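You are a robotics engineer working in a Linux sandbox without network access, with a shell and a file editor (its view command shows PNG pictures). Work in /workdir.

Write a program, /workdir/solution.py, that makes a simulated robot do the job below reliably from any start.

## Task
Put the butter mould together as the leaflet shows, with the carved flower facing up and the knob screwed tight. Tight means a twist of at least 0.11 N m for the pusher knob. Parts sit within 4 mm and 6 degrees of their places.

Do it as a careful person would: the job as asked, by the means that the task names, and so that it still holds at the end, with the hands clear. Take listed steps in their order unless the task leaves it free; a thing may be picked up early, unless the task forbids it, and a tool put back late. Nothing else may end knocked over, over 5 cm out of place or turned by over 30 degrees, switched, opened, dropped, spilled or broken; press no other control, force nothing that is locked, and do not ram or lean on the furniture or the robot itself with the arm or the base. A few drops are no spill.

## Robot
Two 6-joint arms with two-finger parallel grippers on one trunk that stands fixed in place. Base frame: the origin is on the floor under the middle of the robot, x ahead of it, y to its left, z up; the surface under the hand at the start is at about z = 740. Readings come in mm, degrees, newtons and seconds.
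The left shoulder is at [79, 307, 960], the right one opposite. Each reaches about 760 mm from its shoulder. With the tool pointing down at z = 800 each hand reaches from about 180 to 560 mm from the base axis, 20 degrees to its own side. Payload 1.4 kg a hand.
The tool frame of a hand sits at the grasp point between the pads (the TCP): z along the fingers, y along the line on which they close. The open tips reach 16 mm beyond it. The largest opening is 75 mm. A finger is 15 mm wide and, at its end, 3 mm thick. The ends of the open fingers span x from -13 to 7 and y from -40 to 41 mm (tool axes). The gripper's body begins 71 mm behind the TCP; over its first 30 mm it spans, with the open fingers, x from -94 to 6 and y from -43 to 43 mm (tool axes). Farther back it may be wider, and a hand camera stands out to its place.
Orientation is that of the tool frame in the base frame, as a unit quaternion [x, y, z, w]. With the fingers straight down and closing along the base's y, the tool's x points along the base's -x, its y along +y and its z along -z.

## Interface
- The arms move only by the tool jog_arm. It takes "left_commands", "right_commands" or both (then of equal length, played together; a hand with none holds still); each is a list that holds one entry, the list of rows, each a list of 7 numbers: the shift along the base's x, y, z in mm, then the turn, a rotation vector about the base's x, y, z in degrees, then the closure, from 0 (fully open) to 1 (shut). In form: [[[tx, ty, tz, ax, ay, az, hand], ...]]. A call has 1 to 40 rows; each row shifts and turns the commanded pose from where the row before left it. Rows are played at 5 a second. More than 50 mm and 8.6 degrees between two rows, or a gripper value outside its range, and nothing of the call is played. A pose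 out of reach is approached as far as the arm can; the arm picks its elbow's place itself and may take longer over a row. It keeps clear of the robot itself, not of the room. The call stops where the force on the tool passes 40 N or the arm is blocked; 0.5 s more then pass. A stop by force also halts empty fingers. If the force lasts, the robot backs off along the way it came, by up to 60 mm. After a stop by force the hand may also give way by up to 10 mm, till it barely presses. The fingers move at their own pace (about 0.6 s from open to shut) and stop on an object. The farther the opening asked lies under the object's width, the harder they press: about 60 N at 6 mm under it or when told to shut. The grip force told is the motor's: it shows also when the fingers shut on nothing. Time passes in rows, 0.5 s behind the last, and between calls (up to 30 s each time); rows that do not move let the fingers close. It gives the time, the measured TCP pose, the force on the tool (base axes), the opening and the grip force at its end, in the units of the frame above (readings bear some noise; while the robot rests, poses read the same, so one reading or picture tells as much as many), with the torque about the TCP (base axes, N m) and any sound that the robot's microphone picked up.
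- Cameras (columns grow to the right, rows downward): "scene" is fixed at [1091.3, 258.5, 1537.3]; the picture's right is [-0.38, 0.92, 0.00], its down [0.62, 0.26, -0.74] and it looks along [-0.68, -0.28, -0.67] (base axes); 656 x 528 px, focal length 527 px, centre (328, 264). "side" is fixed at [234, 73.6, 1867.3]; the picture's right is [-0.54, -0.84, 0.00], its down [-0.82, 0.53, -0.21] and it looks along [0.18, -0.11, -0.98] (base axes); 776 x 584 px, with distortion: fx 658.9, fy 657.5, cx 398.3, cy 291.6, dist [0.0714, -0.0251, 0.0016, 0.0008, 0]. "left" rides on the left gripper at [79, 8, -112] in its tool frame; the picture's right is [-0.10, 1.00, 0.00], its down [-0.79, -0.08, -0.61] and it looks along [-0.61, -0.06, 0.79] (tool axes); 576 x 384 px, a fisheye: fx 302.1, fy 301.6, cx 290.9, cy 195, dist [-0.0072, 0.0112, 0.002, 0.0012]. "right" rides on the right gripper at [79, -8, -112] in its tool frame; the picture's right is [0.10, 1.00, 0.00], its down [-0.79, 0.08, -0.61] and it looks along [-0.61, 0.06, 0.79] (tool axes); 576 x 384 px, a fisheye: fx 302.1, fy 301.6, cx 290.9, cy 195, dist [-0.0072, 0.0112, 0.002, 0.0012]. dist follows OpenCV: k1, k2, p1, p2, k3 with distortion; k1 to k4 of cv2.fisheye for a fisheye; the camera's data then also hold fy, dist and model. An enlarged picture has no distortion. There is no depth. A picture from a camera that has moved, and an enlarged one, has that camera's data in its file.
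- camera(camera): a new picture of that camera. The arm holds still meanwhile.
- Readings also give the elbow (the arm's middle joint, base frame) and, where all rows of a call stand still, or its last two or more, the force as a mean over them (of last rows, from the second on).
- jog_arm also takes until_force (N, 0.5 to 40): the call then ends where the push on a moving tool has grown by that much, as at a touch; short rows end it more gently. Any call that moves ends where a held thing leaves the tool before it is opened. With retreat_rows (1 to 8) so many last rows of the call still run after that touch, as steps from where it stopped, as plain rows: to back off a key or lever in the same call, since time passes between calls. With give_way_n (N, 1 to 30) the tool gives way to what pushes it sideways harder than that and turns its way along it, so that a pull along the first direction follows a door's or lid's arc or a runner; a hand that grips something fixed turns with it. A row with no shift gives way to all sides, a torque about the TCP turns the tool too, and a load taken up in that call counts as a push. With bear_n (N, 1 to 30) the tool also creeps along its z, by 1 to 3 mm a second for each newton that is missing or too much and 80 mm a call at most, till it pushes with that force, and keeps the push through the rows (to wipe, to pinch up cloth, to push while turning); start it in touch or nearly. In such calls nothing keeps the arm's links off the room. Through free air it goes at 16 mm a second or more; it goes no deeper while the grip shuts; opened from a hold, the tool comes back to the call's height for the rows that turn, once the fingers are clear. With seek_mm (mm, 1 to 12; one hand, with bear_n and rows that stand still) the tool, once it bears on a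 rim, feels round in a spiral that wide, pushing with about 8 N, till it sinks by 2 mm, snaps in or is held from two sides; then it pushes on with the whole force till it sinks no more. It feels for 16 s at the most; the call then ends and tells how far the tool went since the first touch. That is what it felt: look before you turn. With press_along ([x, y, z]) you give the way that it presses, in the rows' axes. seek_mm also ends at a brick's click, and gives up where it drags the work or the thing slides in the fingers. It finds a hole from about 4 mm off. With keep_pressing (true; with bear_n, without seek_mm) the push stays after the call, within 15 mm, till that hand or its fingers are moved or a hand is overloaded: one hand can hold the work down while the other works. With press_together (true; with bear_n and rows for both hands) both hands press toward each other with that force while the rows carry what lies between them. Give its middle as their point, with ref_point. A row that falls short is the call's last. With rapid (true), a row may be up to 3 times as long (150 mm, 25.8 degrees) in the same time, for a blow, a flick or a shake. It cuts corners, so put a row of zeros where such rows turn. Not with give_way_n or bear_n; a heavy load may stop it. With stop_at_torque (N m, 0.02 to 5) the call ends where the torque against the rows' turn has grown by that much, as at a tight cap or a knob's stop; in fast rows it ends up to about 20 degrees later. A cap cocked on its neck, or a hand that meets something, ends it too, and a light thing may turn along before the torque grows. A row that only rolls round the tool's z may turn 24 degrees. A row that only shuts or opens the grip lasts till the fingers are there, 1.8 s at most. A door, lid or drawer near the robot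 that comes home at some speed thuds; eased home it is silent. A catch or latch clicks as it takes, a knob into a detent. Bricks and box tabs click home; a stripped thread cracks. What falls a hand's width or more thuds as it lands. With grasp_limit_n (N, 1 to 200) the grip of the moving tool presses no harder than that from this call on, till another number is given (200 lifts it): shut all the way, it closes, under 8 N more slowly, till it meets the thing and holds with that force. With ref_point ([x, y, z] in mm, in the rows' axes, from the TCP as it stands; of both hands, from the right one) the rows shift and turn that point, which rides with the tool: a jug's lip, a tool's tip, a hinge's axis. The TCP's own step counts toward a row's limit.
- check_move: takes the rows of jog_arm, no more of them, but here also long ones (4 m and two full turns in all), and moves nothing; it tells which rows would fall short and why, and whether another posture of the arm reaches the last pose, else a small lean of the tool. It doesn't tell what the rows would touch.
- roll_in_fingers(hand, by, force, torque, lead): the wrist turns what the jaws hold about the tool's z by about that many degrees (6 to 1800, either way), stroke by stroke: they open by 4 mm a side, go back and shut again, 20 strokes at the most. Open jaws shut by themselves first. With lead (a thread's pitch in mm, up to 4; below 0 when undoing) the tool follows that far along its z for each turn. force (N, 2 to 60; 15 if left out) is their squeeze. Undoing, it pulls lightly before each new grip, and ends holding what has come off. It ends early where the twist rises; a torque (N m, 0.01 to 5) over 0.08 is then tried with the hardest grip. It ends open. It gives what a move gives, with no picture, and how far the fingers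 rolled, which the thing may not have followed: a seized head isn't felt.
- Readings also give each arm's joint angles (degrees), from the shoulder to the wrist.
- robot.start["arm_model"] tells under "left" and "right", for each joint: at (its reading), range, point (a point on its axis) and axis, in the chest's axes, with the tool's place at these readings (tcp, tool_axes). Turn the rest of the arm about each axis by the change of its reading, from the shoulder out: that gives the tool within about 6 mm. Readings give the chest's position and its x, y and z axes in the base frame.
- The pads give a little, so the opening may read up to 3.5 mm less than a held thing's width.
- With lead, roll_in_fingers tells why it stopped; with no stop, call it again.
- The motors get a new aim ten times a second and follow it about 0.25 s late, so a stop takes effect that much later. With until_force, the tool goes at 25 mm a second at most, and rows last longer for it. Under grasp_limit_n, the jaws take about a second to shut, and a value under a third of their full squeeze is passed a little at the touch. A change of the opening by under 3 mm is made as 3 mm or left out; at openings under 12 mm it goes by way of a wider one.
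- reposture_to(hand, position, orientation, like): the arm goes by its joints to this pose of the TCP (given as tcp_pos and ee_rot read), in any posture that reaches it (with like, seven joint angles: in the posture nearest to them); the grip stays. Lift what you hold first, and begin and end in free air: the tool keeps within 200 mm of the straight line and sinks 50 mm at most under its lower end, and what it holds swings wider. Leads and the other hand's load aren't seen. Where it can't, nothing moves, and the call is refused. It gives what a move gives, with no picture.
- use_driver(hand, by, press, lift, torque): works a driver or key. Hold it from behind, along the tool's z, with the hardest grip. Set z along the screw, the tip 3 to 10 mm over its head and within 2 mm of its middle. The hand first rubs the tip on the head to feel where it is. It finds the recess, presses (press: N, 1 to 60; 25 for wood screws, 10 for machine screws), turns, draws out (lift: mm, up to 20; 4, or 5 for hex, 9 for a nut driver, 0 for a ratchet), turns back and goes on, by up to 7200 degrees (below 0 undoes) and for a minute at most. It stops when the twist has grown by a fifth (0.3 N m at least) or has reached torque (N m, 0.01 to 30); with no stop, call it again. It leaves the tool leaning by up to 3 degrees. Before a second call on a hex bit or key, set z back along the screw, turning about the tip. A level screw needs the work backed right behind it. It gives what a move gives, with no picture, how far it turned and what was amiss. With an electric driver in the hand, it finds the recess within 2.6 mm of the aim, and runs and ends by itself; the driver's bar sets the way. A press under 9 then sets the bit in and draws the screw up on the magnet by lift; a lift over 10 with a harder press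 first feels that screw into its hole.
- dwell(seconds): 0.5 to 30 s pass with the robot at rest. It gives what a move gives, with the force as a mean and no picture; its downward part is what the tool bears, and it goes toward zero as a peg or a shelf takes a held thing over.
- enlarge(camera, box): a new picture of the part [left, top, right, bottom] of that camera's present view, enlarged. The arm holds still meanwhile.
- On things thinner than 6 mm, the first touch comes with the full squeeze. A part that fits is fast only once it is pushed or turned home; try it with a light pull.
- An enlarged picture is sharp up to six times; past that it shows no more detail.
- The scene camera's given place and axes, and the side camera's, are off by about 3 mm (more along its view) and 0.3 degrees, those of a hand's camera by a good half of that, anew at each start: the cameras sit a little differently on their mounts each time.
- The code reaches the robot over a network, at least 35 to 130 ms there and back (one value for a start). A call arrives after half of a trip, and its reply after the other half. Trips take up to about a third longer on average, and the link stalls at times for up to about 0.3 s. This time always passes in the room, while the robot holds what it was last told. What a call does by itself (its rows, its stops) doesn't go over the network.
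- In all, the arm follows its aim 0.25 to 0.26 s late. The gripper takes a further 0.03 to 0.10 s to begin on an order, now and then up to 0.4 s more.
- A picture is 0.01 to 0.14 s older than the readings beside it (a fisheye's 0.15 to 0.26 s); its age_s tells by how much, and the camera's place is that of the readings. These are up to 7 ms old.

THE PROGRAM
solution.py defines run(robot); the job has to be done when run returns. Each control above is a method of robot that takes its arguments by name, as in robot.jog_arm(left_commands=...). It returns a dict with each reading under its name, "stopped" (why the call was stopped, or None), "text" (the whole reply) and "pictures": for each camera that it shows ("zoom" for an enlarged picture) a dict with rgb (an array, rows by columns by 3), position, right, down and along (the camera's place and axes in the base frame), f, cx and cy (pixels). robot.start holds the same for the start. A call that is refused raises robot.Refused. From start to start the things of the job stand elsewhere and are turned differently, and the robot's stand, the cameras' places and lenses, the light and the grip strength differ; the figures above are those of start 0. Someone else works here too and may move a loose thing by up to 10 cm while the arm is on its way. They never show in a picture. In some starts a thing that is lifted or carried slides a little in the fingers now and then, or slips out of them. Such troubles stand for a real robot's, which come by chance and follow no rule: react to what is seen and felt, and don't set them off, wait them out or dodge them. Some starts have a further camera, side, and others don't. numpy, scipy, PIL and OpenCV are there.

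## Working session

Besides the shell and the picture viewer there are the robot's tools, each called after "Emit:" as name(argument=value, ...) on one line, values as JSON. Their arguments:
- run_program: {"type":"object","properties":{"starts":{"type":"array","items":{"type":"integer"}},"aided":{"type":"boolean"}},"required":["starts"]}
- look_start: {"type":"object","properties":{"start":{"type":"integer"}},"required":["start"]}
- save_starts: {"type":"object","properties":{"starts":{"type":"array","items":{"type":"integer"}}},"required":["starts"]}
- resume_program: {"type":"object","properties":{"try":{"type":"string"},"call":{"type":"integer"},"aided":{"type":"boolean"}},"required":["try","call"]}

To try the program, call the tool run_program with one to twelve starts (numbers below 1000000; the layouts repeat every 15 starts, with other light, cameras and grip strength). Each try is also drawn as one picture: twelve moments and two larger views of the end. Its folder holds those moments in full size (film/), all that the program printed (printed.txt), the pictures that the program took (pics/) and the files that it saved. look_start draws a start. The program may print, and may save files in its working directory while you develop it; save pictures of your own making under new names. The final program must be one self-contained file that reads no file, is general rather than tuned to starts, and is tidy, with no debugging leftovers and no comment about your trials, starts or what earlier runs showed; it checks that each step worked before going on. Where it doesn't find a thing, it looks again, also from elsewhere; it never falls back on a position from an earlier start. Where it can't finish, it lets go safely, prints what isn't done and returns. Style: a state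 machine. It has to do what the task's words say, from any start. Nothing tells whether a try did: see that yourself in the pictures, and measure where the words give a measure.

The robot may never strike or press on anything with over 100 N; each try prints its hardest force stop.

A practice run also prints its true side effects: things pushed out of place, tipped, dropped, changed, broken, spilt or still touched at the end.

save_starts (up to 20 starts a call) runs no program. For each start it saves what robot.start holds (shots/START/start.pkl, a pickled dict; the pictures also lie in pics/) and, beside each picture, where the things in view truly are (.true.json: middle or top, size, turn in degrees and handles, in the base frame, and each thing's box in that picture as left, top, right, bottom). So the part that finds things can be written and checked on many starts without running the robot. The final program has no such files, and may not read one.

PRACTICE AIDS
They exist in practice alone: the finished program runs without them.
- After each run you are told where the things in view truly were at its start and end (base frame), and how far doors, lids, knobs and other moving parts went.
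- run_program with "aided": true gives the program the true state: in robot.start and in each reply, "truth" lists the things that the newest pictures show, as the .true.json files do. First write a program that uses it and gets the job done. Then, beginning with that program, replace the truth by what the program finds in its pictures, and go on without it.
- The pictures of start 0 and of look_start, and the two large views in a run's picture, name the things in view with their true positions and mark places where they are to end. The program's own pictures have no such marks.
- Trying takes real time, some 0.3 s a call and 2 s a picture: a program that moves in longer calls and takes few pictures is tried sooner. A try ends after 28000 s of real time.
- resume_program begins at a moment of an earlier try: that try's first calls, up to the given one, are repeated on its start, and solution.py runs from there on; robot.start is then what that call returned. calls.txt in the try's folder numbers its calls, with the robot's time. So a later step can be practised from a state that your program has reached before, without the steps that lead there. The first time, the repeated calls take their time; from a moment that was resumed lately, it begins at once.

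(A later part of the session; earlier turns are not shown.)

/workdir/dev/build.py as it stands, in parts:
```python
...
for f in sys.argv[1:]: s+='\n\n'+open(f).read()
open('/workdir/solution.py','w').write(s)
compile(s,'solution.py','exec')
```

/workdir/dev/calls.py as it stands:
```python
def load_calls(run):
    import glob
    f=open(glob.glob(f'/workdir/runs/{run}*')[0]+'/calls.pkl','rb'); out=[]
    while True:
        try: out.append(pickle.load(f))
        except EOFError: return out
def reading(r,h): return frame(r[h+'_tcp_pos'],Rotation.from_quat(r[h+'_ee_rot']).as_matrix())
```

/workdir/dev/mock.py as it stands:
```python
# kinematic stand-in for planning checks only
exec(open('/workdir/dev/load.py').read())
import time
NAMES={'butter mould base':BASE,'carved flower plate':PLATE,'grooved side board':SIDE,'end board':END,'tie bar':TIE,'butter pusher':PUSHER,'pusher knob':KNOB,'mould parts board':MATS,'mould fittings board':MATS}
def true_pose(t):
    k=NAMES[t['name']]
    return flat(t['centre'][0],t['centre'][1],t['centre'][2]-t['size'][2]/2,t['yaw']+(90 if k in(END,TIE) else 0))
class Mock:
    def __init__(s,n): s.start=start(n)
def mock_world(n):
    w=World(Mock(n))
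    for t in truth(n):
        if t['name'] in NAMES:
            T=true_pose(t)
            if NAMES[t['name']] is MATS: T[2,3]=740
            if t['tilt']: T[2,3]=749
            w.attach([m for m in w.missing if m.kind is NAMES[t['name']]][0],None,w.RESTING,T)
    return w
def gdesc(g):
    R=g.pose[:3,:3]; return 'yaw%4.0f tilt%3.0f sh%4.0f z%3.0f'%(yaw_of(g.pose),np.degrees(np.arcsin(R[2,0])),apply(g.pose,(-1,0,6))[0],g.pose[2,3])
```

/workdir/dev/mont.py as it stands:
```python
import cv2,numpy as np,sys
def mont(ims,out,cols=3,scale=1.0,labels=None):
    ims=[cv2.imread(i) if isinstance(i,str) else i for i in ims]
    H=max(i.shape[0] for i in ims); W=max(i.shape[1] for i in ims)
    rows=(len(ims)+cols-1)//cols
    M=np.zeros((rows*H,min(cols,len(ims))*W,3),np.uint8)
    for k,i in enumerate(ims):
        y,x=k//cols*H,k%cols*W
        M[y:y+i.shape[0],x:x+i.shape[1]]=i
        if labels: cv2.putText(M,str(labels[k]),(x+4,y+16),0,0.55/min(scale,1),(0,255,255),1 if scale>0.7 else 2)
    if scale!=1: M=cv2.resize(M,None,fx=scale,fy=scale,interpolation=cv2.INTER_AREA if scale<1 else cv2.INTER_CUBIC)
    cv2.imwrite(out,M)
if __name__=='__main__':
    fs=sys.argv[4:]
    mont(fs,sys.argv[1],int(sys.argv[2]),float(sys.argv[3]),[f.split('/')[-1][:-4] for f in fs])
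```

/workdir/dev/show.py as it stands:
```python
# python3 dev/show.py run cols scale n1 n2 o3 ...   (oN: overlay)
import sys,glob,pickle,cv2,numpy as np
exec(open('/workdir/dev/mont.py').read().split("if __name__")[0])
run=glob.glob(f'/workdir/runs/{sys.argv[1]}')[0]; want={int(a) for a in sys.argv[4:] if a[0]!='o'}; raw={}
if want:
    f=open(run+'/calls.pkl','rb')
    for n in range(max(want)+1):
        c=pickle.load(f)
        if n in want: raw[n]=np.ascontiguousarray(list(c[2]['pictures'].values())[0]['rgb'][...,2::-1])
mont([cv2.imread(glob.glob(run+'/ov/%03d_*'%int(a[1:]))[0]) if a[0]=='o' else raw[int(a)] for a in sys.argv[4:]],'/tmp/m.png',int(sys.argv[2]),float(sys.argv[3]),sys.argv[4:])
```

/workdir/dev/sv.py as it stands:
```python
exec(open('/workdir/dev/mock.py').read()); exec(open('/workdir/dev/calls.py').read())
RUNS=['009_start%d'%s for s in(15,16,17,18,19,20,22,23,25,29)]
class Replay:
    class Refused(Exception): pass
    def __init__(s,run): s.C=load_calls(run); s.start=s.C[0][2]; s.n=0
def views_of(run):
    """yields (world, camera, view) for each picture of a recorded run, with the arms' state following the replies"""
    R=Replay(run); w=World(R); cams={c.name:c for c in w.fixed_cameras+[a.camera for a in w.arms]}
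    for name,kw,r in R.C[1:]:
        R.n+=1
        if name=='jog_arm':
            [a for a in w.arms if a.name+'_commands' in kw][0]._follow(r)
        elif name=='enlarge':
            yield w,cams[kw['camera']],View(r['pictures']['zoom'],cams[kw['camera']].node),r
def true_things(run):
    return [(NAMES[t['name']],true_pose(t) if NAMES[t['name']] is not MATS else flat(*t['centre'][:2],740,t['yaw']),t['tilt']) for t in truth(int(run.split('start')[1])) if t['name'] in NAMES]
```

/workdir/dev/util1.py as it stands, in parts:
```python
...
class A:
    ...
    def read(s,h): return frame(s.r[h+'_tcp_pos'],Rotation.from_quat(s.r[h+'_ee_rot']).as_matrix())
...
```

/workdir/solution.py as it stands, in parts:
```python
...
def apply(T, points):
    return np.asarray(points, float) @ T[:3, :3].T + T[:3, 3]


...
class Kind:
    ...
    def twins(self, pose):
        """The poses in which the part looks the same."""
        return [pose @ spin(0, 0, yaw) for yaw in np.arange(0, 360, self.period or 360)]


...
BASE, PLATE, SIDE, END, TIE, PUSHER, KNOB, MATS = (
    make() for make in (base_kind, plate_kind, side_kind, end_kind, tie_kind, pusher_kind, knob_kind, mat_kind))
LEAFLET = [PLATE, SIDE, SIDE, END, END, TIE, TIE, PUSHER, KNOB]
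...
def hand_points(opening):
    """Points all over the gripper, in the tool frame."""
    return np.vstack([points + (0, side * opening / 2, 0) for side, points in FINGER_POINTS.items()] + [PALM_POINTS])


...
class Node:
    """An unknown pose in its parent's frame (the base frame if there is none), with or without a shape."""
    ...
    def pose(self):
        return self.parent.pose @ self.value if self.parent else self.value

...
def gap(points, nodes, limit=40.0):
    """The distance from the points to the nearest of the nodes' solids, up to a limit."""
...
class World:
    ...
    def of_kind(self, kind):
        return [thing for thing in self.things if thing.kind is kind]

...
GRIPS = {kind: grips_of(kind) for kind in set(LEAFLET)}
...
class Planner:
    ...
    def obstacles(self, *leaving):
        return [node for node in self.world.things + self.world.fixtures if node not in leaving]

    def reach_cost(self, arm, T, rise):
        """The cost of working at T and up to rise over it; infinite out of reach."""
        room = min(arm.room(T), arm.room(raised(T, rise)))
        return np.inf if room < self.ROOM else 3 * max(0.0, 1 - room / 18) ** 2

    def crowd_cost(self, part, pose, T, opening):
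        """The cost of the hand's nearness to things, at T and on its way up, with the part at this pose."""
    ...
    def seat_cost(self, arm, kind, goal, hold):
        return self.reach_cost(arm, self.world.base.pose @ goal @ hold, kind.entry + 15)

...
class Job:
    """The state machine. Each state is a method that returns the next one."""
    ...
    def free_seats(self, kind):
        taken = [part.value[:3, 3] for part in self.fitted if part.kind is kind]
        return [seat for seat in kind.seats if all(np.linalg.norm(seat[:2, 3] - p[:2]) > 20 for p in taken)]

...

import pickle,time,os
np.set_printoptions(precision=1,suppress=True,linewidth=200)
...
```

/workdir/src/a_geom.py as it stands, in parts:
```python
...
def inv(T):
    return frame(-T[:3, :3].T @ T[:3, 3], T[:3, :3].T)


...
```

```bash
cd /workdir && cat dev/load.py; cat > dev/replay.py <<'EOF'
# python3 dev/replay.py run  : replays a try offline with the program that ran it; leaves JOB in /tmp/job.pkl-like state via exec of a probe file
import sys,glob,pickle,os
run=glob.glob(f'/workdir/runs/{sys.argv[1]}')[0]
src=open(run+'/solution.py').read()
src=src[:src.index('import pickle,time,os')]
exec(src)
np.set_printoptions(precision=1,suppress=True,linewidth=200)
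class End(Exception): pass
class Replay:
    class Refused(Exception): pass
    def __init__(s):
        s.f=open(run+'/calls.pkl','rb'); s.start=pickle.load(s.f)[2]; s.n=0
    def __getattr__(s,name):
        if name.startswith('__'): raise AttributeError
        def call(**kw):
            try: n,k,r=pickle.load(s.f)
            except EOFError: raise End
            s.n+=1
            assert n==name,(s.n,n,name)
            return r
        return call
R=Replay(); J=Job(R)
try: J.run()
except End: print('end of record')
print('calls',R.n)
R.f=None
pickle.dump(dict(things=[(t.kind.name,t.found,t.parent is J.world.base,t.pose) for t in J.world.stock],fixtures=[(f.pose,[s.corners for s in f.shape.solids]) for f in J.world.fixtures],arms=[(a.tool.value,a.read) for a in J.world.arms]),open('/tmp/state_%s.pkl'%os.path.basename(run),'wb'))
if len(sys.argv)>2: exec(open(sys.argv[2]).read())
EOF
cat > /tmp/probe.py <<'EOF'
w=J.world;P=J.planner
kind=LEAFLET[len(J.fitted)]
part=[p for p in w.of_kind(kind) if p.parent is None][0]
print(kind.name,part.pose, w.base.pose)
seats=J.free_seats(kind); print(seats)
for arm in w.arms:
    picks=[(P.reach_cost(arm,part.pose@g.taking,P.HOVER),g) for g in GRIPS[kind]]
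    picks=[p for p in picks if p[0]<np.inf]
    print(arm.name,len(picks),'reach', sum(P.crowd_cost(part,part.pose,part.pose@g.taking,g.wide)<np.inf for c,g in picks))
    ends=[(g,goal) for g in GRIPS[kind] for s in seats for goal in kind.twins(s) if P.seat_cost(arm,kind,goal,g.pose)<np.inf]
    print(len(ends),sum(P.crowd_cost(part,w.base.pose@goal,w.base.pose@goal@g.pose,g.loose)<np.inf for g,goal in ends))
    for c,g in picks[:5]:
        pts=apply(part.pose@g.taking,hand_points(g.wide))
        print(pts[:,2].min(),gap(pts,[Node(part.pose,shape=part.shape)],3),gap(pts,w.of_kind(MATS),3),[round(gap(pts,[o],12),1) for o in P.obstacles(part)])
EOF
(time python3 dev/replay.py 010_start9 /tmp/probe.py) > /tmp/r9.txt 2>&1 & (time python3 dev/replay.py 010_start5 /tmp/probe.py) > /tmp/r5.txt 2>&1; wait; cat /tmp/r9.txt /tmp/r5.txt
```

```text
import glob,os,pickle,json,sys,numpy as np
np.set_printoptions(precision=2,suppress=True,linewidth=200)
for _f in sorted(glob.glob('/workdir/src/*.py')):
    exec(compile(open(_f).read(),_f,'exec'))
exec(open('/workdir/dev/mont.py').read().split("if __name__")[0])
def start(s): return pickle.load(open(f'/workdir/shots/{s}/start.pkl','rb'))
def truth(s):
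    th={}
    for f in sorted(glob.glob(f'/workdir/shots/{s}/pics/*.true.json')):
        for t in json.load(open(f))['things']: th[(t['name'],tuple(t['centre']))]=t
    return list(th.values())
Traceback (most recent call last):
  File "/workdir/dev/replay.py", line 22, in <module>
    R=Replay(); J=Job(R)
  File "/workdir/dev/replay.py", line 12, in __init__
    s.f=open(run+'/calls.pkl','rb'); s.start=pickle.load(s.f)[2]; s.n=0
             ~~~^~~~~~~~~~~~~
TypeError: unsupported operand type(s) for +: 'function' and 'str'

real	0m0.958s
user	0m0.803s
sys	0m0.071s
Traceback (most recent call last):
  File "/workdir/dev/replay.py", line 22, in <module>
    R=Replay(); J=Job(R)
  File "/workdir/dev/replay.py", line 12, in __init__
    s.f=open(run+'/calls.pkl','rb'); s.start=pickle.load(s.f)[2]; s.n=0
             ~~~^~~~~~~~~~~~~
TypeError: unsupported operand type(s) for +: 'function' and 'str'

real	0m0.963s
user	0m0.789s
sys	0m0.052s
```

```bash
cd /workdir && sed -i 's/\brun=glob/RUN=glob/; s/open(run+/open(RUN+/g; s/basename(run)/basename(RUN)/' dev/replay.py && (time OMP_NUM_THREADS=1 python3 dev/replay.py 010_start9 /tmp/probe.py) > /tmp/r9.txt 2>&1 & cd /workdir; sleep 1; (time OMP_NUM_THREADS=1 python3 dev/replay.py 010_start5 /tmp/probe.py) > /tmp/r5.txt 2>&1; wait; cat /tmp/r9.txt /tmp/r5.txt
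```

```text
Not done: tie bar, pusher, knob
calls 434
tie bar [[  -0.7   -0.7   -0.   606.7]
 [   0.7   -0.7   -0.  -168.5]
 [   0.    -0.     1.   740. ]
 [   0.     0.     0.     1. ]] [[   0.8    0.6    0.   359.5]
 [  -0.6    0.8    0.  -191.4]
 [   0.    -0.     1.   741.7]
 [   0.     0.     0.     1. ]]
[array([[  0.,  -1.,   0., -80.],
       [  1.,   0.,   0.,   0.],
       [  0.,   0.,   1.,  78.],
       [  0.,   0.,   0.,   1.]])]
right 64 reach 53
218 0
742.9573236880944 3 3 [12, 12, 12, 12, 12, 12, 12, 12, 12, 12, 12, 12, 12, 12, 12]
742.9602590382278 3 3 [12, 12, 12, 12, 12, 12, 12, 12, 12, 12, 12, 12, 12, 12, 12]
742.9646620634278 3 3 [12, 12, 12, 12, 12, 12, 12, 12, 12, 12, 12, 12, 12, 12, 12]
742.9507193243671 3 3 [12, 12, 12, 12, 12, 12, 12, 12, 12, 12, 12, 12, 12, 12, 12]
742.9536546745005 3 3 [12, 12, 12, 12, 12, 12, 12, 12, 12, 12, 12, 12, 12, 12, 12]
left 0 reach 0
298 0

real	3m20.838s
user	3m17.167s
sys	0m2.180s
Not done: tie bar, pusher, knob
calls 368
tie bar [[  -0.1   -1.     0.   582.6]
 [   1.    -0.1    0.  -515.1]
 [  -0.     0.     1.   748.3]
 [   0.     0.     0.     1. ]] [[   0.9   -0.4   -0.   389.6]
 [   0.4    0.9   -0.  -107.4]
 [   0.     0.     1.   741. ]
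 [   0.     0.     0.     1. ]]
[array([[  0.,  -1.,   0., -80.],
       [  1.,   0.,   0.,   0.],
       [  0.,   0.,   1.,  78.],
       [  0.,   0.,   0.,   1.]])]
right 64 reach 42
554 0
751.1954090756451 3 2.1954090756451023 [12, np.float64(2.2), 12, 12, 12, 12, 12, 12, 12, 12, np.float64(3.3), 12, 12, 12, 12]
751.1791399333135 3 2.179139933313536 [12, np.float64(2.2), 12, 12, 12, 12, 12, 12, 12, 12, np.float64(4.3), 12, 12, 12, 12]
751.162870790982 3 2.1628707909819695 [12, np.float64(2.2), 12, 12, 12, 12, 12, 12, 12, 12, np.float64(5.4), 12, 12, 12, 12]
751.1466016486505 3 2.146601648650517 [12, np.float64(2.1), 12, 12, 12, 12, 12, 12, 12, 12, np.float64(6.2), 12, 12, 12, 12]
751.130332506319 3 2.1303325063189504 [12, np.float64(2.1), 12, 12, 12, 12, 12, 12, 12, 12, np.float64(7.3), 12, 12, 12, 12]
left 0 reach 0
136 0

real	2m46.769s
user	2m43.811s
sys	0m1.515s
```

```bash
cd /workdir && cat dev/basefit.py dev/parfit.py; python3 - <<'EOF'
import json,glob
for f in sorted(glob.glob('/workdir/shots/0/pics/*scene*.true.json')):
    d=json.load(open(f))
    for t in d['things']: print(t)
EOF
tail -30 runs/010_start9/printed.txt
```

```text
exec(open('/workdir/dev/sv.py').read())
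from scipy.spatial import cKDTree
def make(p):
    s=Shape(); s.prism([(-p['x'],-p['y']),(p['x'],-p['y']),(p['x'],p['y']),(-p['x'],p['y'])],18-p['bot'],p['r']); s.edges[:,2]+=p['bot']
    s.filled((-p['x'],p['x']),(-p['y'],p['y']),(p['bot'],18))
    for x in (-1,1):
        s.lathe(35*x,0,[(4.1,18),(4.1,p['peg']-2.6),(2.5,p['peg'])],rims=(0,2))
        for y in(-1,1): s.lathe(p['px']*x,p['py']*y,[(4,18),(4,p['top']-2.5),(2.6,p['top'])],rims=(0,2))
    return s
p=dict(x=99.65,y=59.65,bot=0,r=0.3,peg=26.1,top=100.8,px=80,py=36)
items=[]
for run,last in(('010_start5',125),('010_start9',100)):
    T=[t for k,t,_ in true_things(run) if k is BASE][0]
    for w,c,v,r in views_of(run):
        if w.robot.n>last: break
        if not w.base.found: w.lay(w.base,T)
        ts=traces_of(v,[w.base]); v.covers=w.covers()
        if not ts or ts[0].share<0.3 or np.median(ts[0].scale)<1.4: continue
        s=w.lock(v,w.base,vec(10,10,1,1,1,3))
        if s and s>0.62:
            cam=Node(v.camera.pose); n=Node(w.base.pose,shape=BASE.shape); v.camera=cam; v.covers=[]; items.append((v,n,c.name))
print(len(items))
names=list(p)
for sel in('hand','fixed'):
  its=[i for i in items if (i[2] in('left','right'))==(sel=='hand')]
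  for reach in (1.5,1.0,0.7,0.5,0.4,0.4):
    sh=make(p); alts=[make({**p,k:p[k]+0.02}) for k in names]; H=np.eye(len(names))/4; g=np.zeros(len(names)); back=[]
    H[-2,-2]+=1e3; H[-1,-1]+=1e3
    for v,n,_ in its:
        n.shape=sh; n.slot=slice(0,6); v.camera.slot=slice(6,12); t=Trace(v,n); spread=max(0.9,reach*np.median(t.scale)); t.scan(2.5*spread,1.0)
        gaps,wt=t.match(spread); Jp=t.slopes(12)[:,:6]; eye=apply(inv(n.pose),v.camera.pose[:3,3]); Js=[]
        for a in alts:
            pl=a.contour(eye)[0]; d,i=cKDTree(pl).query(t.places)
            Js.append(np.where(d<0.1,((v.project(apply(n.pose,pl[i]))[0]-t.uv)*t.normals).sum(1)/0.02,0))
        Js=np.array(Js).T; A=np.linalg.inv(Jp.T@(Jp*wt[:,None])+np.eye(6)/25); B=Jp.T@(Js*wt[:,None]); b=Jp.T@(gaps*wt)
        H+=Js.T@(Js*wt[:,None])-B.T@A@B; g+=Js.T@(gaps*wt)-B.T@A@b; back.append((n,A,B,b))
    d=np.linalg.solve(H,g)
    for k,x in zip(names,d): p[k]+=x
    for n,A,B,b in back: n.value=nudged(n.value,A@(b-B@d))
  print(sel,len(its),' '.join(f'{k}={p[k]:.2f}({s:.2f})' for k,s in zip(names,np.sqrt(np.diag(np.linalg.inv(H))))))
from scipy.spatial import cKDTree
def parfit(kind,p,items,names,rounds=(1.5,1.0,0.7,0.5,0.4,0.3,0.3),sd=2.0):
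    """items: (view,node,others)"""
    p=dict(p); p0=dict(p)
    for reach in rounds:
        sh=make(kind,p); alts=[make(kind,{**p,k:p[k]+0.02}) for k in names]
        H=np.eye(len(names))/sd**2; g=np.array([p0[k]-p[k] for k in names])/sd**2; back=[]
        for v,n,oth in items:
            n.shape=sh; t=Trace(v,n,oth); spread=max(0.9,reach*np.median(t.scale)); t.scan(2.5*spread,1.0)
            gaps,trust=t.match(spread); w=trust*t.weights/(4*(0.25**2+(0.12*t.scale)**2))
            Jp=t.slopes()[0][1]; eye=apply(inv(n.pose),v.camera.pose[:3,3]); Js=[]
            for a in alts:
                pl=a.contour(eye)[0]; d,i=cKDTree(pl).query(t.places)
                Js.append(np.where(d<0.1,((v.project(apply(n.pose,pl[i]))[0]-t.uv)*t.normals).sum(1)/0.02,0))
            Js=np.array(Js).T
            A=np.linalg.inv(Jp.T@(Jp*w[:,None])+np.eye(6)/100); B=Jp.T@(Js*w[:,None]); b=Jp.T@(gaps*w)
            H+=Js.T@(Js*w[:,None])-B.T@A@B; g+=Js.T@(gaps*w)-B.T@A@b; back.append((n,A,B,b))
        d=np.linalg.solve(H,g)
        for k,x in zip(names,d): p[k]+=x
        for n,A,B,b in back: n.local=nudged(n.local,A@(b-B@d))
    sh=make(kind,p)
    for v,n,o in items: n.shape=sh
    print(kind,' '.join(f'{k}={p[k]:.2f}({s:.2f})' for k,s in zip(names,np.sqrt(np.diag(np.linalg.inv(H))))),[round(Trace(v,n,o).support(),2) for v,n,o in items])
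    return p
{'name': 'butter mould base', 'centre': [426.0, -87.0, 790.0], 'size': [200.0, 120.0, 101.0], 'yaw': -133.0, 'tilt': 0, 'foot_top_z': [740.0, 841.0], 'box': [251, 240, 342, 349]}
{'name': 'carved flower plate', 'centre': [424.0, 118.0, 758.0], 'size': [107.0, 53.0, 18.0], 'yaw': -163.0, 'tilt': 0, 'foot_top_z': [749.0, 767.0], 'box': [376, 304, 406, 354]}
{'name': 'grooved side board', 'centre': [507.0, 285.0, 779.0], 'size': [188.0, 16.0, 60.0], 'yaw': -2.0, 'tilt': 0, 'foot_top_z': [749.0, 809.0], 'box': [450, 332, 491, 439]}
{'name': 'end board', 'centre': [381.0, -304.0, 779.0], 'size': [12.0, 65.0, 60.0], 'yaw': -87.0, 'tilt': 0, 'foot_top_z': [749.0, 809.0], 'box': [201, 232, 223, 271]}
{'name': 'tie bar', 'centre': [593.0, -54.0, 747.0], 'size': [18.0, 104.0, 14.0], 'yaw': 1.0, 'tilt': 0, 'foot_top_z': [740.0, 754.0], 'box': [244, 356, 300, 384]}
{'name': 'grooved side board', 'centre': [541.0, 215.0, 779.0], 'size': [188.0, 16.0, 60.0], 'yaw': -171.0, 'tilt': 0, 'foot_top_z': [749.0, 809.0], 'box': [413, 332, 438, 444]}
{'name': 'end board', 'centre': [385.0, -374.0, 779.0], 'size': [12.0, 65.0, 60.0], 'yaw': -87.0, 'tilt': 0, 'foot_top_z': [749.0, 809.0], 'box': [172, 225, 196, 264]}
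{'name': 'tie bar', 'centre': [510.0, -361.0, 756.0], 'size': [18.0, 104.0, 14.0], 'yaw': -94.0, 'tilt': 0, 'foot_top_z': [749.0, 763.0], 'box': [137, 272, 177, 310]}
{'name': 'butter pusher', 'centre': [292.0, -460.0, 781.0], 'size': [107.0, 53.0, 72.0], 'yaw': 128.0, 'tilt': 6, 'foot_top_z': [740.0, 822.0], 'box': [154, 198, 201, 233]}
{'name': 'pusher knob', 'centre': [537.0, -519.0, 767.0], 'size': [42.0, 42.0, 36.0], 'yaw': 47.0, 'tilt': 0, 'foot_top_z': [749.0, 785.0], 'box': [74, 264, 97, 285]}
{'name': 'mould fittings board', 'centre': [477.0, -398.0, 750.0], 'size': [300.0, 290.0, 21.0], 'yaw': -87.0, 'tilt': 0, 'foot_top_z': [740.0, 761.0], 'box': [50, 225, 246, 349]}
{'name': 'yellow t-shirt', 'centre': [571.0, 518.0, 772.0], 'corners': [[688.0, 565.0, 748.0], [615.0, 617.0, 742.0], [471.0, 447.0, 744.0], [520.0, 417.0, 744.0]], 'top_z': 851.0, 'own_corners': [[575.0, 439.0, 741.0], [567.0, 511.0, 741.0], [669.0, 567.0, 741.0], [494.0, 463.0, 741.0]], 'lies_open': 0.21, 'neck': [593.0, 602.0, 745.0], 'box': [543, 409, 656, 528]}
{'name': 'mould parts board', 'centre': [520.0, 215.0, 744.0], 'size': [300.0, 290.0, 9.0], 'yaw': -90.0, 'tilt': 0, 'foot_top_z': [740.0, 749.0], 'box': [317, 307, 524, 495]}
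Not done: tie bar, pusher, knob
```

```bash
cd /workdir && cat dev/sv.py; time OMP_NUM_THREADS=2 python3 dev/basefit.py; python3 dev/show.py 010_start9 2 1 o42 o43 o431 o432 2>&1 | tail -1; ls runs/010_start9/ov | head -50 | tr '\n' ' '
```

```text
exec(open('/workdir/dev/mock.py').read()); exec(open('/workdir/dev/calls.py').read())
RUNS=['009_start%d'%s for s in(15,16,17,18,19,20,22,23,25,29)]
class Replay:
    class Refused(Exception): pass
    def __init__(s,run): s.C=load_calls(run); s.start=s.C[0][2]; s.n=0
def views_of(run):
    """yields (world, camera, view) for each picture of a recorded run, with the arms' state following the replies"""
    R=Replay(run); w=World(R); cams={c.name:c for c in w.fixed_cameras+[a.camera for a in w.arms]}
    for name,kw,r in R.C[1:]:
        R.n+=1
        if name=='jog_arm':
            [a for a in w.arms if a.name+'_commands' in kw][0]._follow(r)
        elif name=='enlarge':
            yield w,cams[kw['camera']],View(r['pictures']['zoom'],cams[kw['camera']].node),r
def true_things(run):
    return [(NAMES[t['name']],true_pose(t) if NAMES[t['name']] is not MATS else flat(*t['centre'][:2],740,t['yaw']),t['tilt']) for t in truth(int(run.split('start')[1])) if t['name'] in NAMES]
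41
hand 7 x=100.02(0.07) y=60.14(0.11) bot=0.00(2.00) r=4.18(0.80) peg=22.21(0.44) top=97.94(0.45) px=79.98(0.03) py=36.19(0.02)
fixed 34 x=99.95(0.04) y=60.06(0.03) bot=1.66(0.08) r=0.39(0.11) peg=21.65(0.10) top=101.39(0.08) px=80.09(0.03) py=36.11(0.02)
IndexError: list index out of range
010_right.jpg 012_right.jpg 014_right.jpg 016_right.jpg 018_right.jpg 021_right.jpg 022_scene.jpg 023_side.jpg 025_right.jpg 026_scene.jpg 027_side.jpg 029_right.jpg 030_scene.jpg 031_side.jpg 033_right.jpg 034_scene.jpg 035_side.jpg 037_right.jpg 038_scene.jpg 039_side.jpg 041_right.jpg 042_scene.jpg 043_side.jpg 046_right.jpg 047_scene.jpg 048_side.jpg 051_left.jpg 053_left.jpg 055_left.jpg 058_left.jpg 059_scene.jpg 060_side.jpg 062_left.jpg 063_scene.jpg 064_side.jpg 066_left.jpg 067_scene.jpg 068_side.jpg 070_left.jpg 071_scene.jpg 072_side.jpg 074_left.jpg 075_scene.jpg 076_side.jpg 078_left.jpg 079_scene.jpg 080_side.jpg 082_left.jpg 083_scene.jpg 084_side.jpg 
real	0m34.925s
user	0m40.074s
sys	0m1.591s
```

```bash
cd /workdir && python3 dev/show.py 010_start9 2 1 25 26 27 33 && python3 -c "
import cv2; print(cv2.imread('/tmp/m.png').shape)"
```

```text
(1168, 1552, 3)
```

View /tmp/m.png

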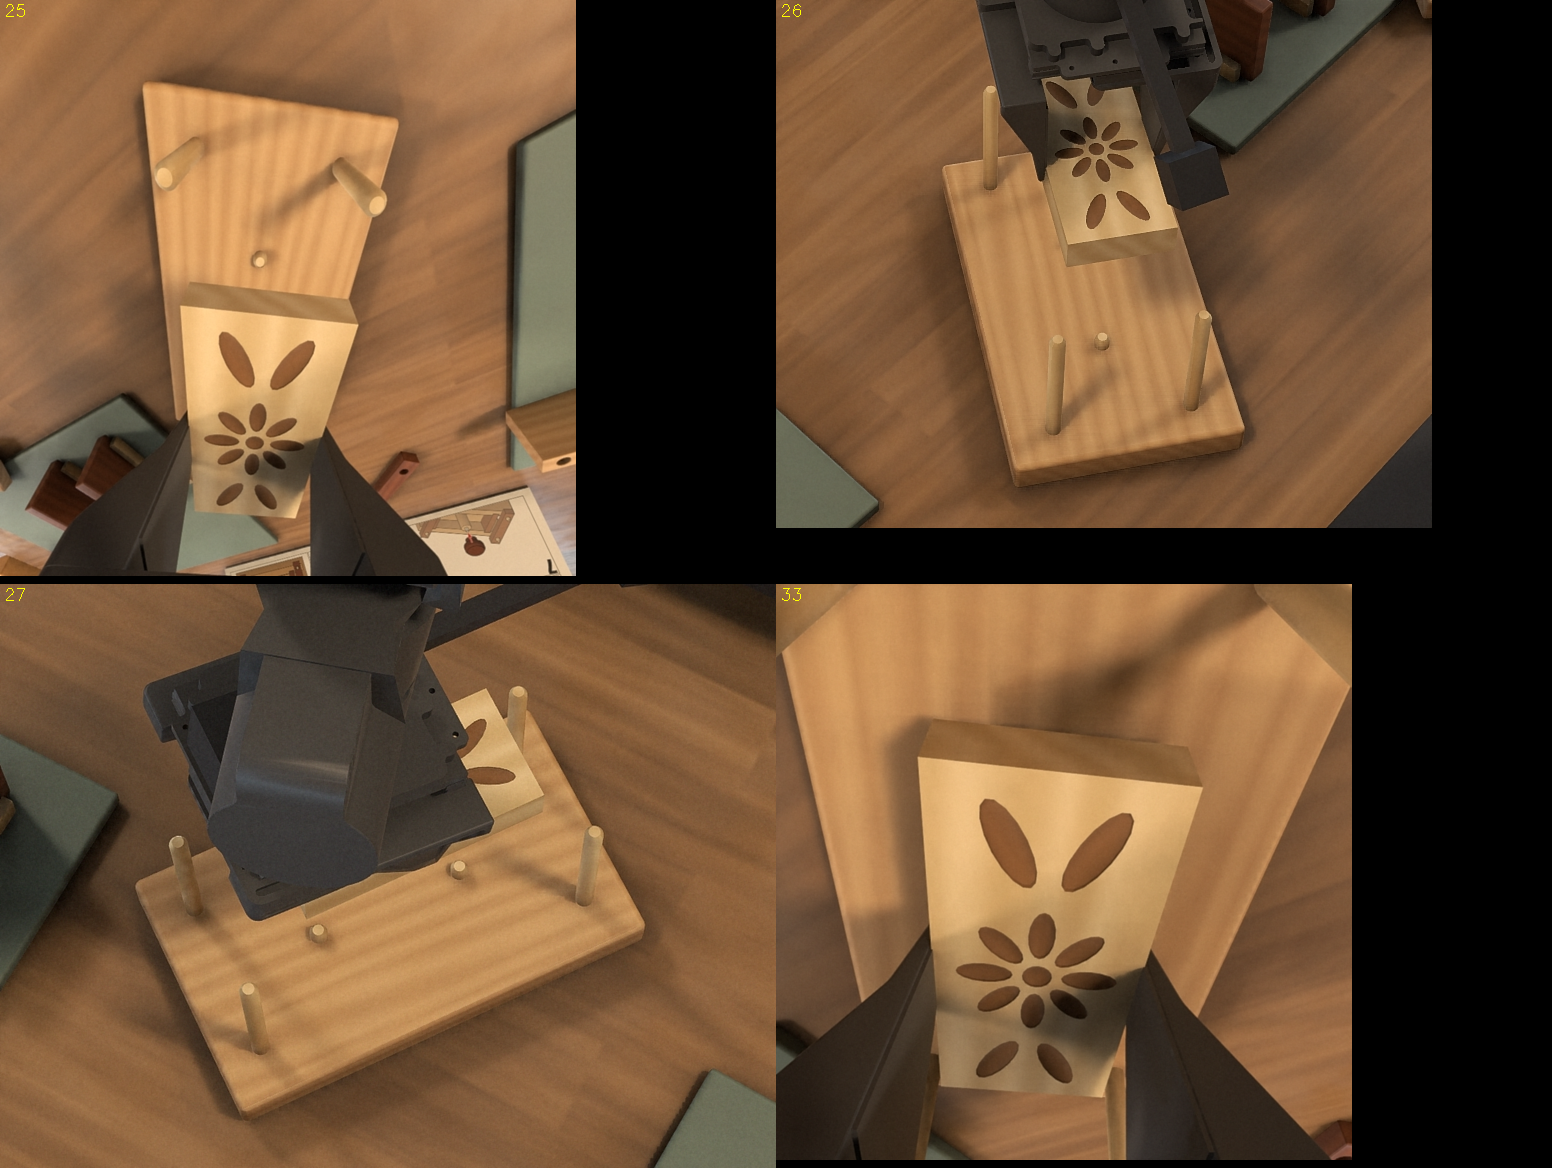

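```bash
cd /workdir && grep -n "MISHAP" runs/010_start5/log.txt; awk '/MISHAP/{print NR}' runs/010_start5/log.txt | head -1 | { read n; sed -n "$((n-22)),$((n+22))p" runs/010_start5/log.txt | cut -c1-330; }; python3 - <<'EOF'
import pickle,numpy as np
np.set_printoptions(precision=1,suppress=True)
for s in (5,9):
    d=pickle.load(open('/tmp/state_010_start%d.pkl'%s,'rb'))
    B=d['things'][0][3]
    print([(n[:5],round((np.linalg.inv(B)@T)[2,3],1)) for n,f,fit,T in d['things'] if fit])
EOF
```

```text
242:MISHAP [('carry', 1791), ('travel', 1638), ('moved', 1632)]
     @124 left  base b 0.81 d [ 0.2  0.3  0.  -0.   0.  -0. ] err[-3.2  1.1  0.9] y0 t0/0
     @125 scene base b 0.73 d [-0.2 -0.  -0.   0.   0.   0. ] err[-3.4  1.1  0.9] y0 t0/0
     @126 side  base b 0.69 d [-0.  -0.1  0.  -0.   0.   0. ] err[-3.4  1.   0.9] y0 t0/0
== choose fitted=2 real=438 
== approach fitted=2 real=439 ('side board', 'left', 'yaw180 tilt-20 sh0 z47 skew0', 'spot', array([280.,   0.,   0.]))
   #127 jog_arm l 26 rows [188.8 351.9  27.1 -28.7  -6.4 148.9]  t 165.9 p [564.8, 269.4, 883.1] F [1.8, 0.0, 2.0] w 33.6 0.0  
     @128 left  side b 0.90 d [ 0.9  0.3 -0.  -0.   0.  -0. ] err[-4.6  2.6 -0.2] y0 t0/0
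== grasp fitted=2 real=453 
   #129 jog_arm l 6 rows [  1.3  -0.1 -47.    0.6  -0.6   0.1]  t 168.2 p [565.9, 269.6, 834.4] F [-2.4, 0.3, -0.2] w 33.6 0.0  
     @130 left  side b 0.76 d [ 0.1 -0.3  0.   0.  -0.  -0. ] err[-4.5  2.3 -0.2] y0 t0/0
   #131 jog_arm l 6 rows [  0.1  -1.4 -36.9   0.6  -0.1   0. ]  t 170.6 p [567.3, 267.7, 799.7] F [-1.0, -0.1, 1.5] w 33.6 0.1  
     @132 left  side b 0.85 d [-0.1  0.  -0.  -0.  -0.   0. ] err[-4.6  2.4 -0.2] y0 t0/0
   #133 jog_arm l 3 rows [-0.2 -0.2  0.2  0.2 -0.5  0.2]  t 172.3 p [566.2, 267.7, 797.1] F [2.4, 0.8, 0.1] w 33.6 0.1  
     @134 left  side b 0.84 d [ 0.  0.  0. -0. -0. -0.] err[-4.6  2.4 -0.2] y0 t0/0
   #135 jog_arm l 4 rows [0. 0. 0. 0. 0. 0.]  t 174.3 p [566.2, 267.8, 796.2] F [5.6, 0.3, -0.8] w 15.6 49.3  
== lift fitted=2 real=469 
   #136 jog_arm l 5 rows [-0.2  0.1 26.2 -0.   0.1 -0. ]  t 175.9 p [564.9, 267.2, 820.2] F [0.3, 1.0, -3.3] w 15.6 50.4  
     @137 left  side b 0.86 d [-0.4 -0.  -0.6  0.5  0.2 -0. ] err[-3.4  2.2 -0.2] y1 t0/0
     @138 scene side b 0.81 d [-0.   0.   0.1 -0.1  0.   0. ] err[-3.3  3.1 -0.9] y1 t0/0
     @139 side  side b 0.87 d [ 0.  0. -0. -0. -0.  0.] err[-3.8  2.8 -0.6] y0 t0/0
== carry fitted=2 real=478 
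   #140 jog_arm l 18 rows [-289.8 -273.6   91.9   -0.7    2.4    1.7]  t 179.8 p [478.6, 115.4, 863.6] F [0.6, -1.7, -0.7] w 0.0 38.4 stopped in row 7 (left hand): the held thing left the tool; the commanded pose is now the measured one stopped in row 7 (left hand): the held thing left the tool; the commanded pose is now the mea
MISHAP [('carry', 1791), ('travel', 1638), ('moved', 1632)]
== recover fitted=2 real=484 
   #141 jog_arm l 4 rows [0. 0. 0. 0. 0. 0.]  t 181.4 p [478.8, 115.5, 863.7] F [-0.3, -0.4, -0.4] w 34.0 0.2  
   #142 jog_arm l 6 rows [ 1.  -0.4 41.6 -0.1 -0.2 -0. ]  t 183.2 p [480.7, 115.9, 903.0] F [0.9, -0.6, -1.6] w 34.0 0.0  
== choose fitted=2 real=488 
== search fitted=2 real=488 
  FOUND [('side ', np.float64(0.88), [511.0, 157.0, 749.0])] missing []
== choose fitted=2 real=496 
== approach fitted=2 real=497 ('side board', 'left', 'yaw180 tilt-10 sh0 z47 skew0', 'spot', array([280.,   0.,   0.]))
   #146 jog_arm l 6 rows [ 31.7  38.7 -25.7   0.4   8.   -2.5]  t 190.4 p [513.1, 154.6, 880.9] F [-6.6, 1.9, -0.9] w 34.0 0.0  
     @147 left  side b 0.88 d [-0.  -0.5  0.  -0.   0.   0. ] err[-2.2  2.9 -0.1] y0 t0/0
== grasp fitted=2 real=505 
   #148 jog_arm l 6 rows [ -0.8  -3.1 -47.2  -0.3   0.8   0.7]  t 192.7 p [510.8, 152.3, 834.6] F [0.8, 0.2, 1.5] w 34.0 0.2  
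     @149 left  side b 0.85 d [-0.1 -0.2  0.  -0.   0.   0. ] err[-2.4  2.8 -0.1] y0 t0/0
   #150 jog_arm l 6 rows [  1.3   0.4 -38.8  -0.   -0.5  -0.8]  t 194.8 p [511.3, 152.4, 794.7] F [0.7, -0.1, 1.5] w 34.0 0.0  
     @151 left  side b 0.85 d [-0.  -0.1  0.  -0.  -0.   0. ] err[-2.4  2.7 -0.1] y0 t0/0
   #152 jog_arm l 4 rows [0. 0. 0. 0. 0. 0.]  t 196.9 p [512.1, 152.1, 794.0] F [-5.0, 1.3, 0.1] w 15.6 50.0  
== lift fitted=2 real=517 
   #153 jog_arm l 5 rows [ 0.7 -0.1 29.1 -0.  -0.2  0. ]  t 198.5 p [511.7, 152.6, 819.9] F [0.2, -0.6, -3.1] w 15.6 50.2  
     @154 left  side b 0.81 d [-0.5 -0.1 -1.8  0.6  0.1 -0.4] err[-2.6  2.8  1.3] y0 t1/0
     @155 scene side b 0.85 d [-0.   0.1  0.2 -0.2  0.   0.1] err[-2.6  3.5  0.1] y0 t0/0
     @156 side  side b none d [0. 0. 0. 0. 0. 0.] err[-2.6  3.5  0.1] y0 t0/0
== carry fitted=2 real=526 
[('flowe', np.float64(19.8)), ('side ', np.float64(19.6)), ('side ', np.float64(19.7)), ('end b', np.float64(19.4)), ('end b', np.float64(18.9)), ('tie b', np.float64(79.4))]
[('flowe', np.float64(19.7)), ('side ', np.float64(19.5)), ('side ', np.float64(19.6)), ('end b', np.float64(18.6)), ('end b', np.float64(19.2)), ('tie b', np.float64(78.9))]
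```

```bash
cd /workdir && sed -e 's/18-p/20-p/; s/,18)/,20)/g; s/bot=0,r=0.3,peg=26.1,top=100.8/bot=0,r=3.0,peg=26.1,top=101/; s/x=99.65,y=59.65/x=100,y=60/' dev/basefit.py > /tmp/basefit2.py && sed -i 's/^from scipy.spatial import cKDTree/from scipy.spatial import cKDTree\nBASE_INIT=1/; s/^items=\[\]/items=[]; BASE.shape=make(p)/' /tmp/basefit2.py && time OMP_NUM_THREADS=2 python3 /tmp/basefit2.py
```

```text
61
hand 8 x=100.02(0.07) y=60.13(0.10) bot=0.00(2.00) r=4.17(0.74) peg=25.03(0.40) top=99.89(0.41) px=79.98(0.03) py=36.20(0.02)
fixed 53 x=99.98(0.04) y=60.10(0.03) bot=4.01(0.05) r=0.02(0.07) peg=27.07(0.10) top=103.68(0.05) px=80.15(0.02) py=36.12(0.01)
real	0m35.923s
user	0m38.606s
sys	0m1.950s
```

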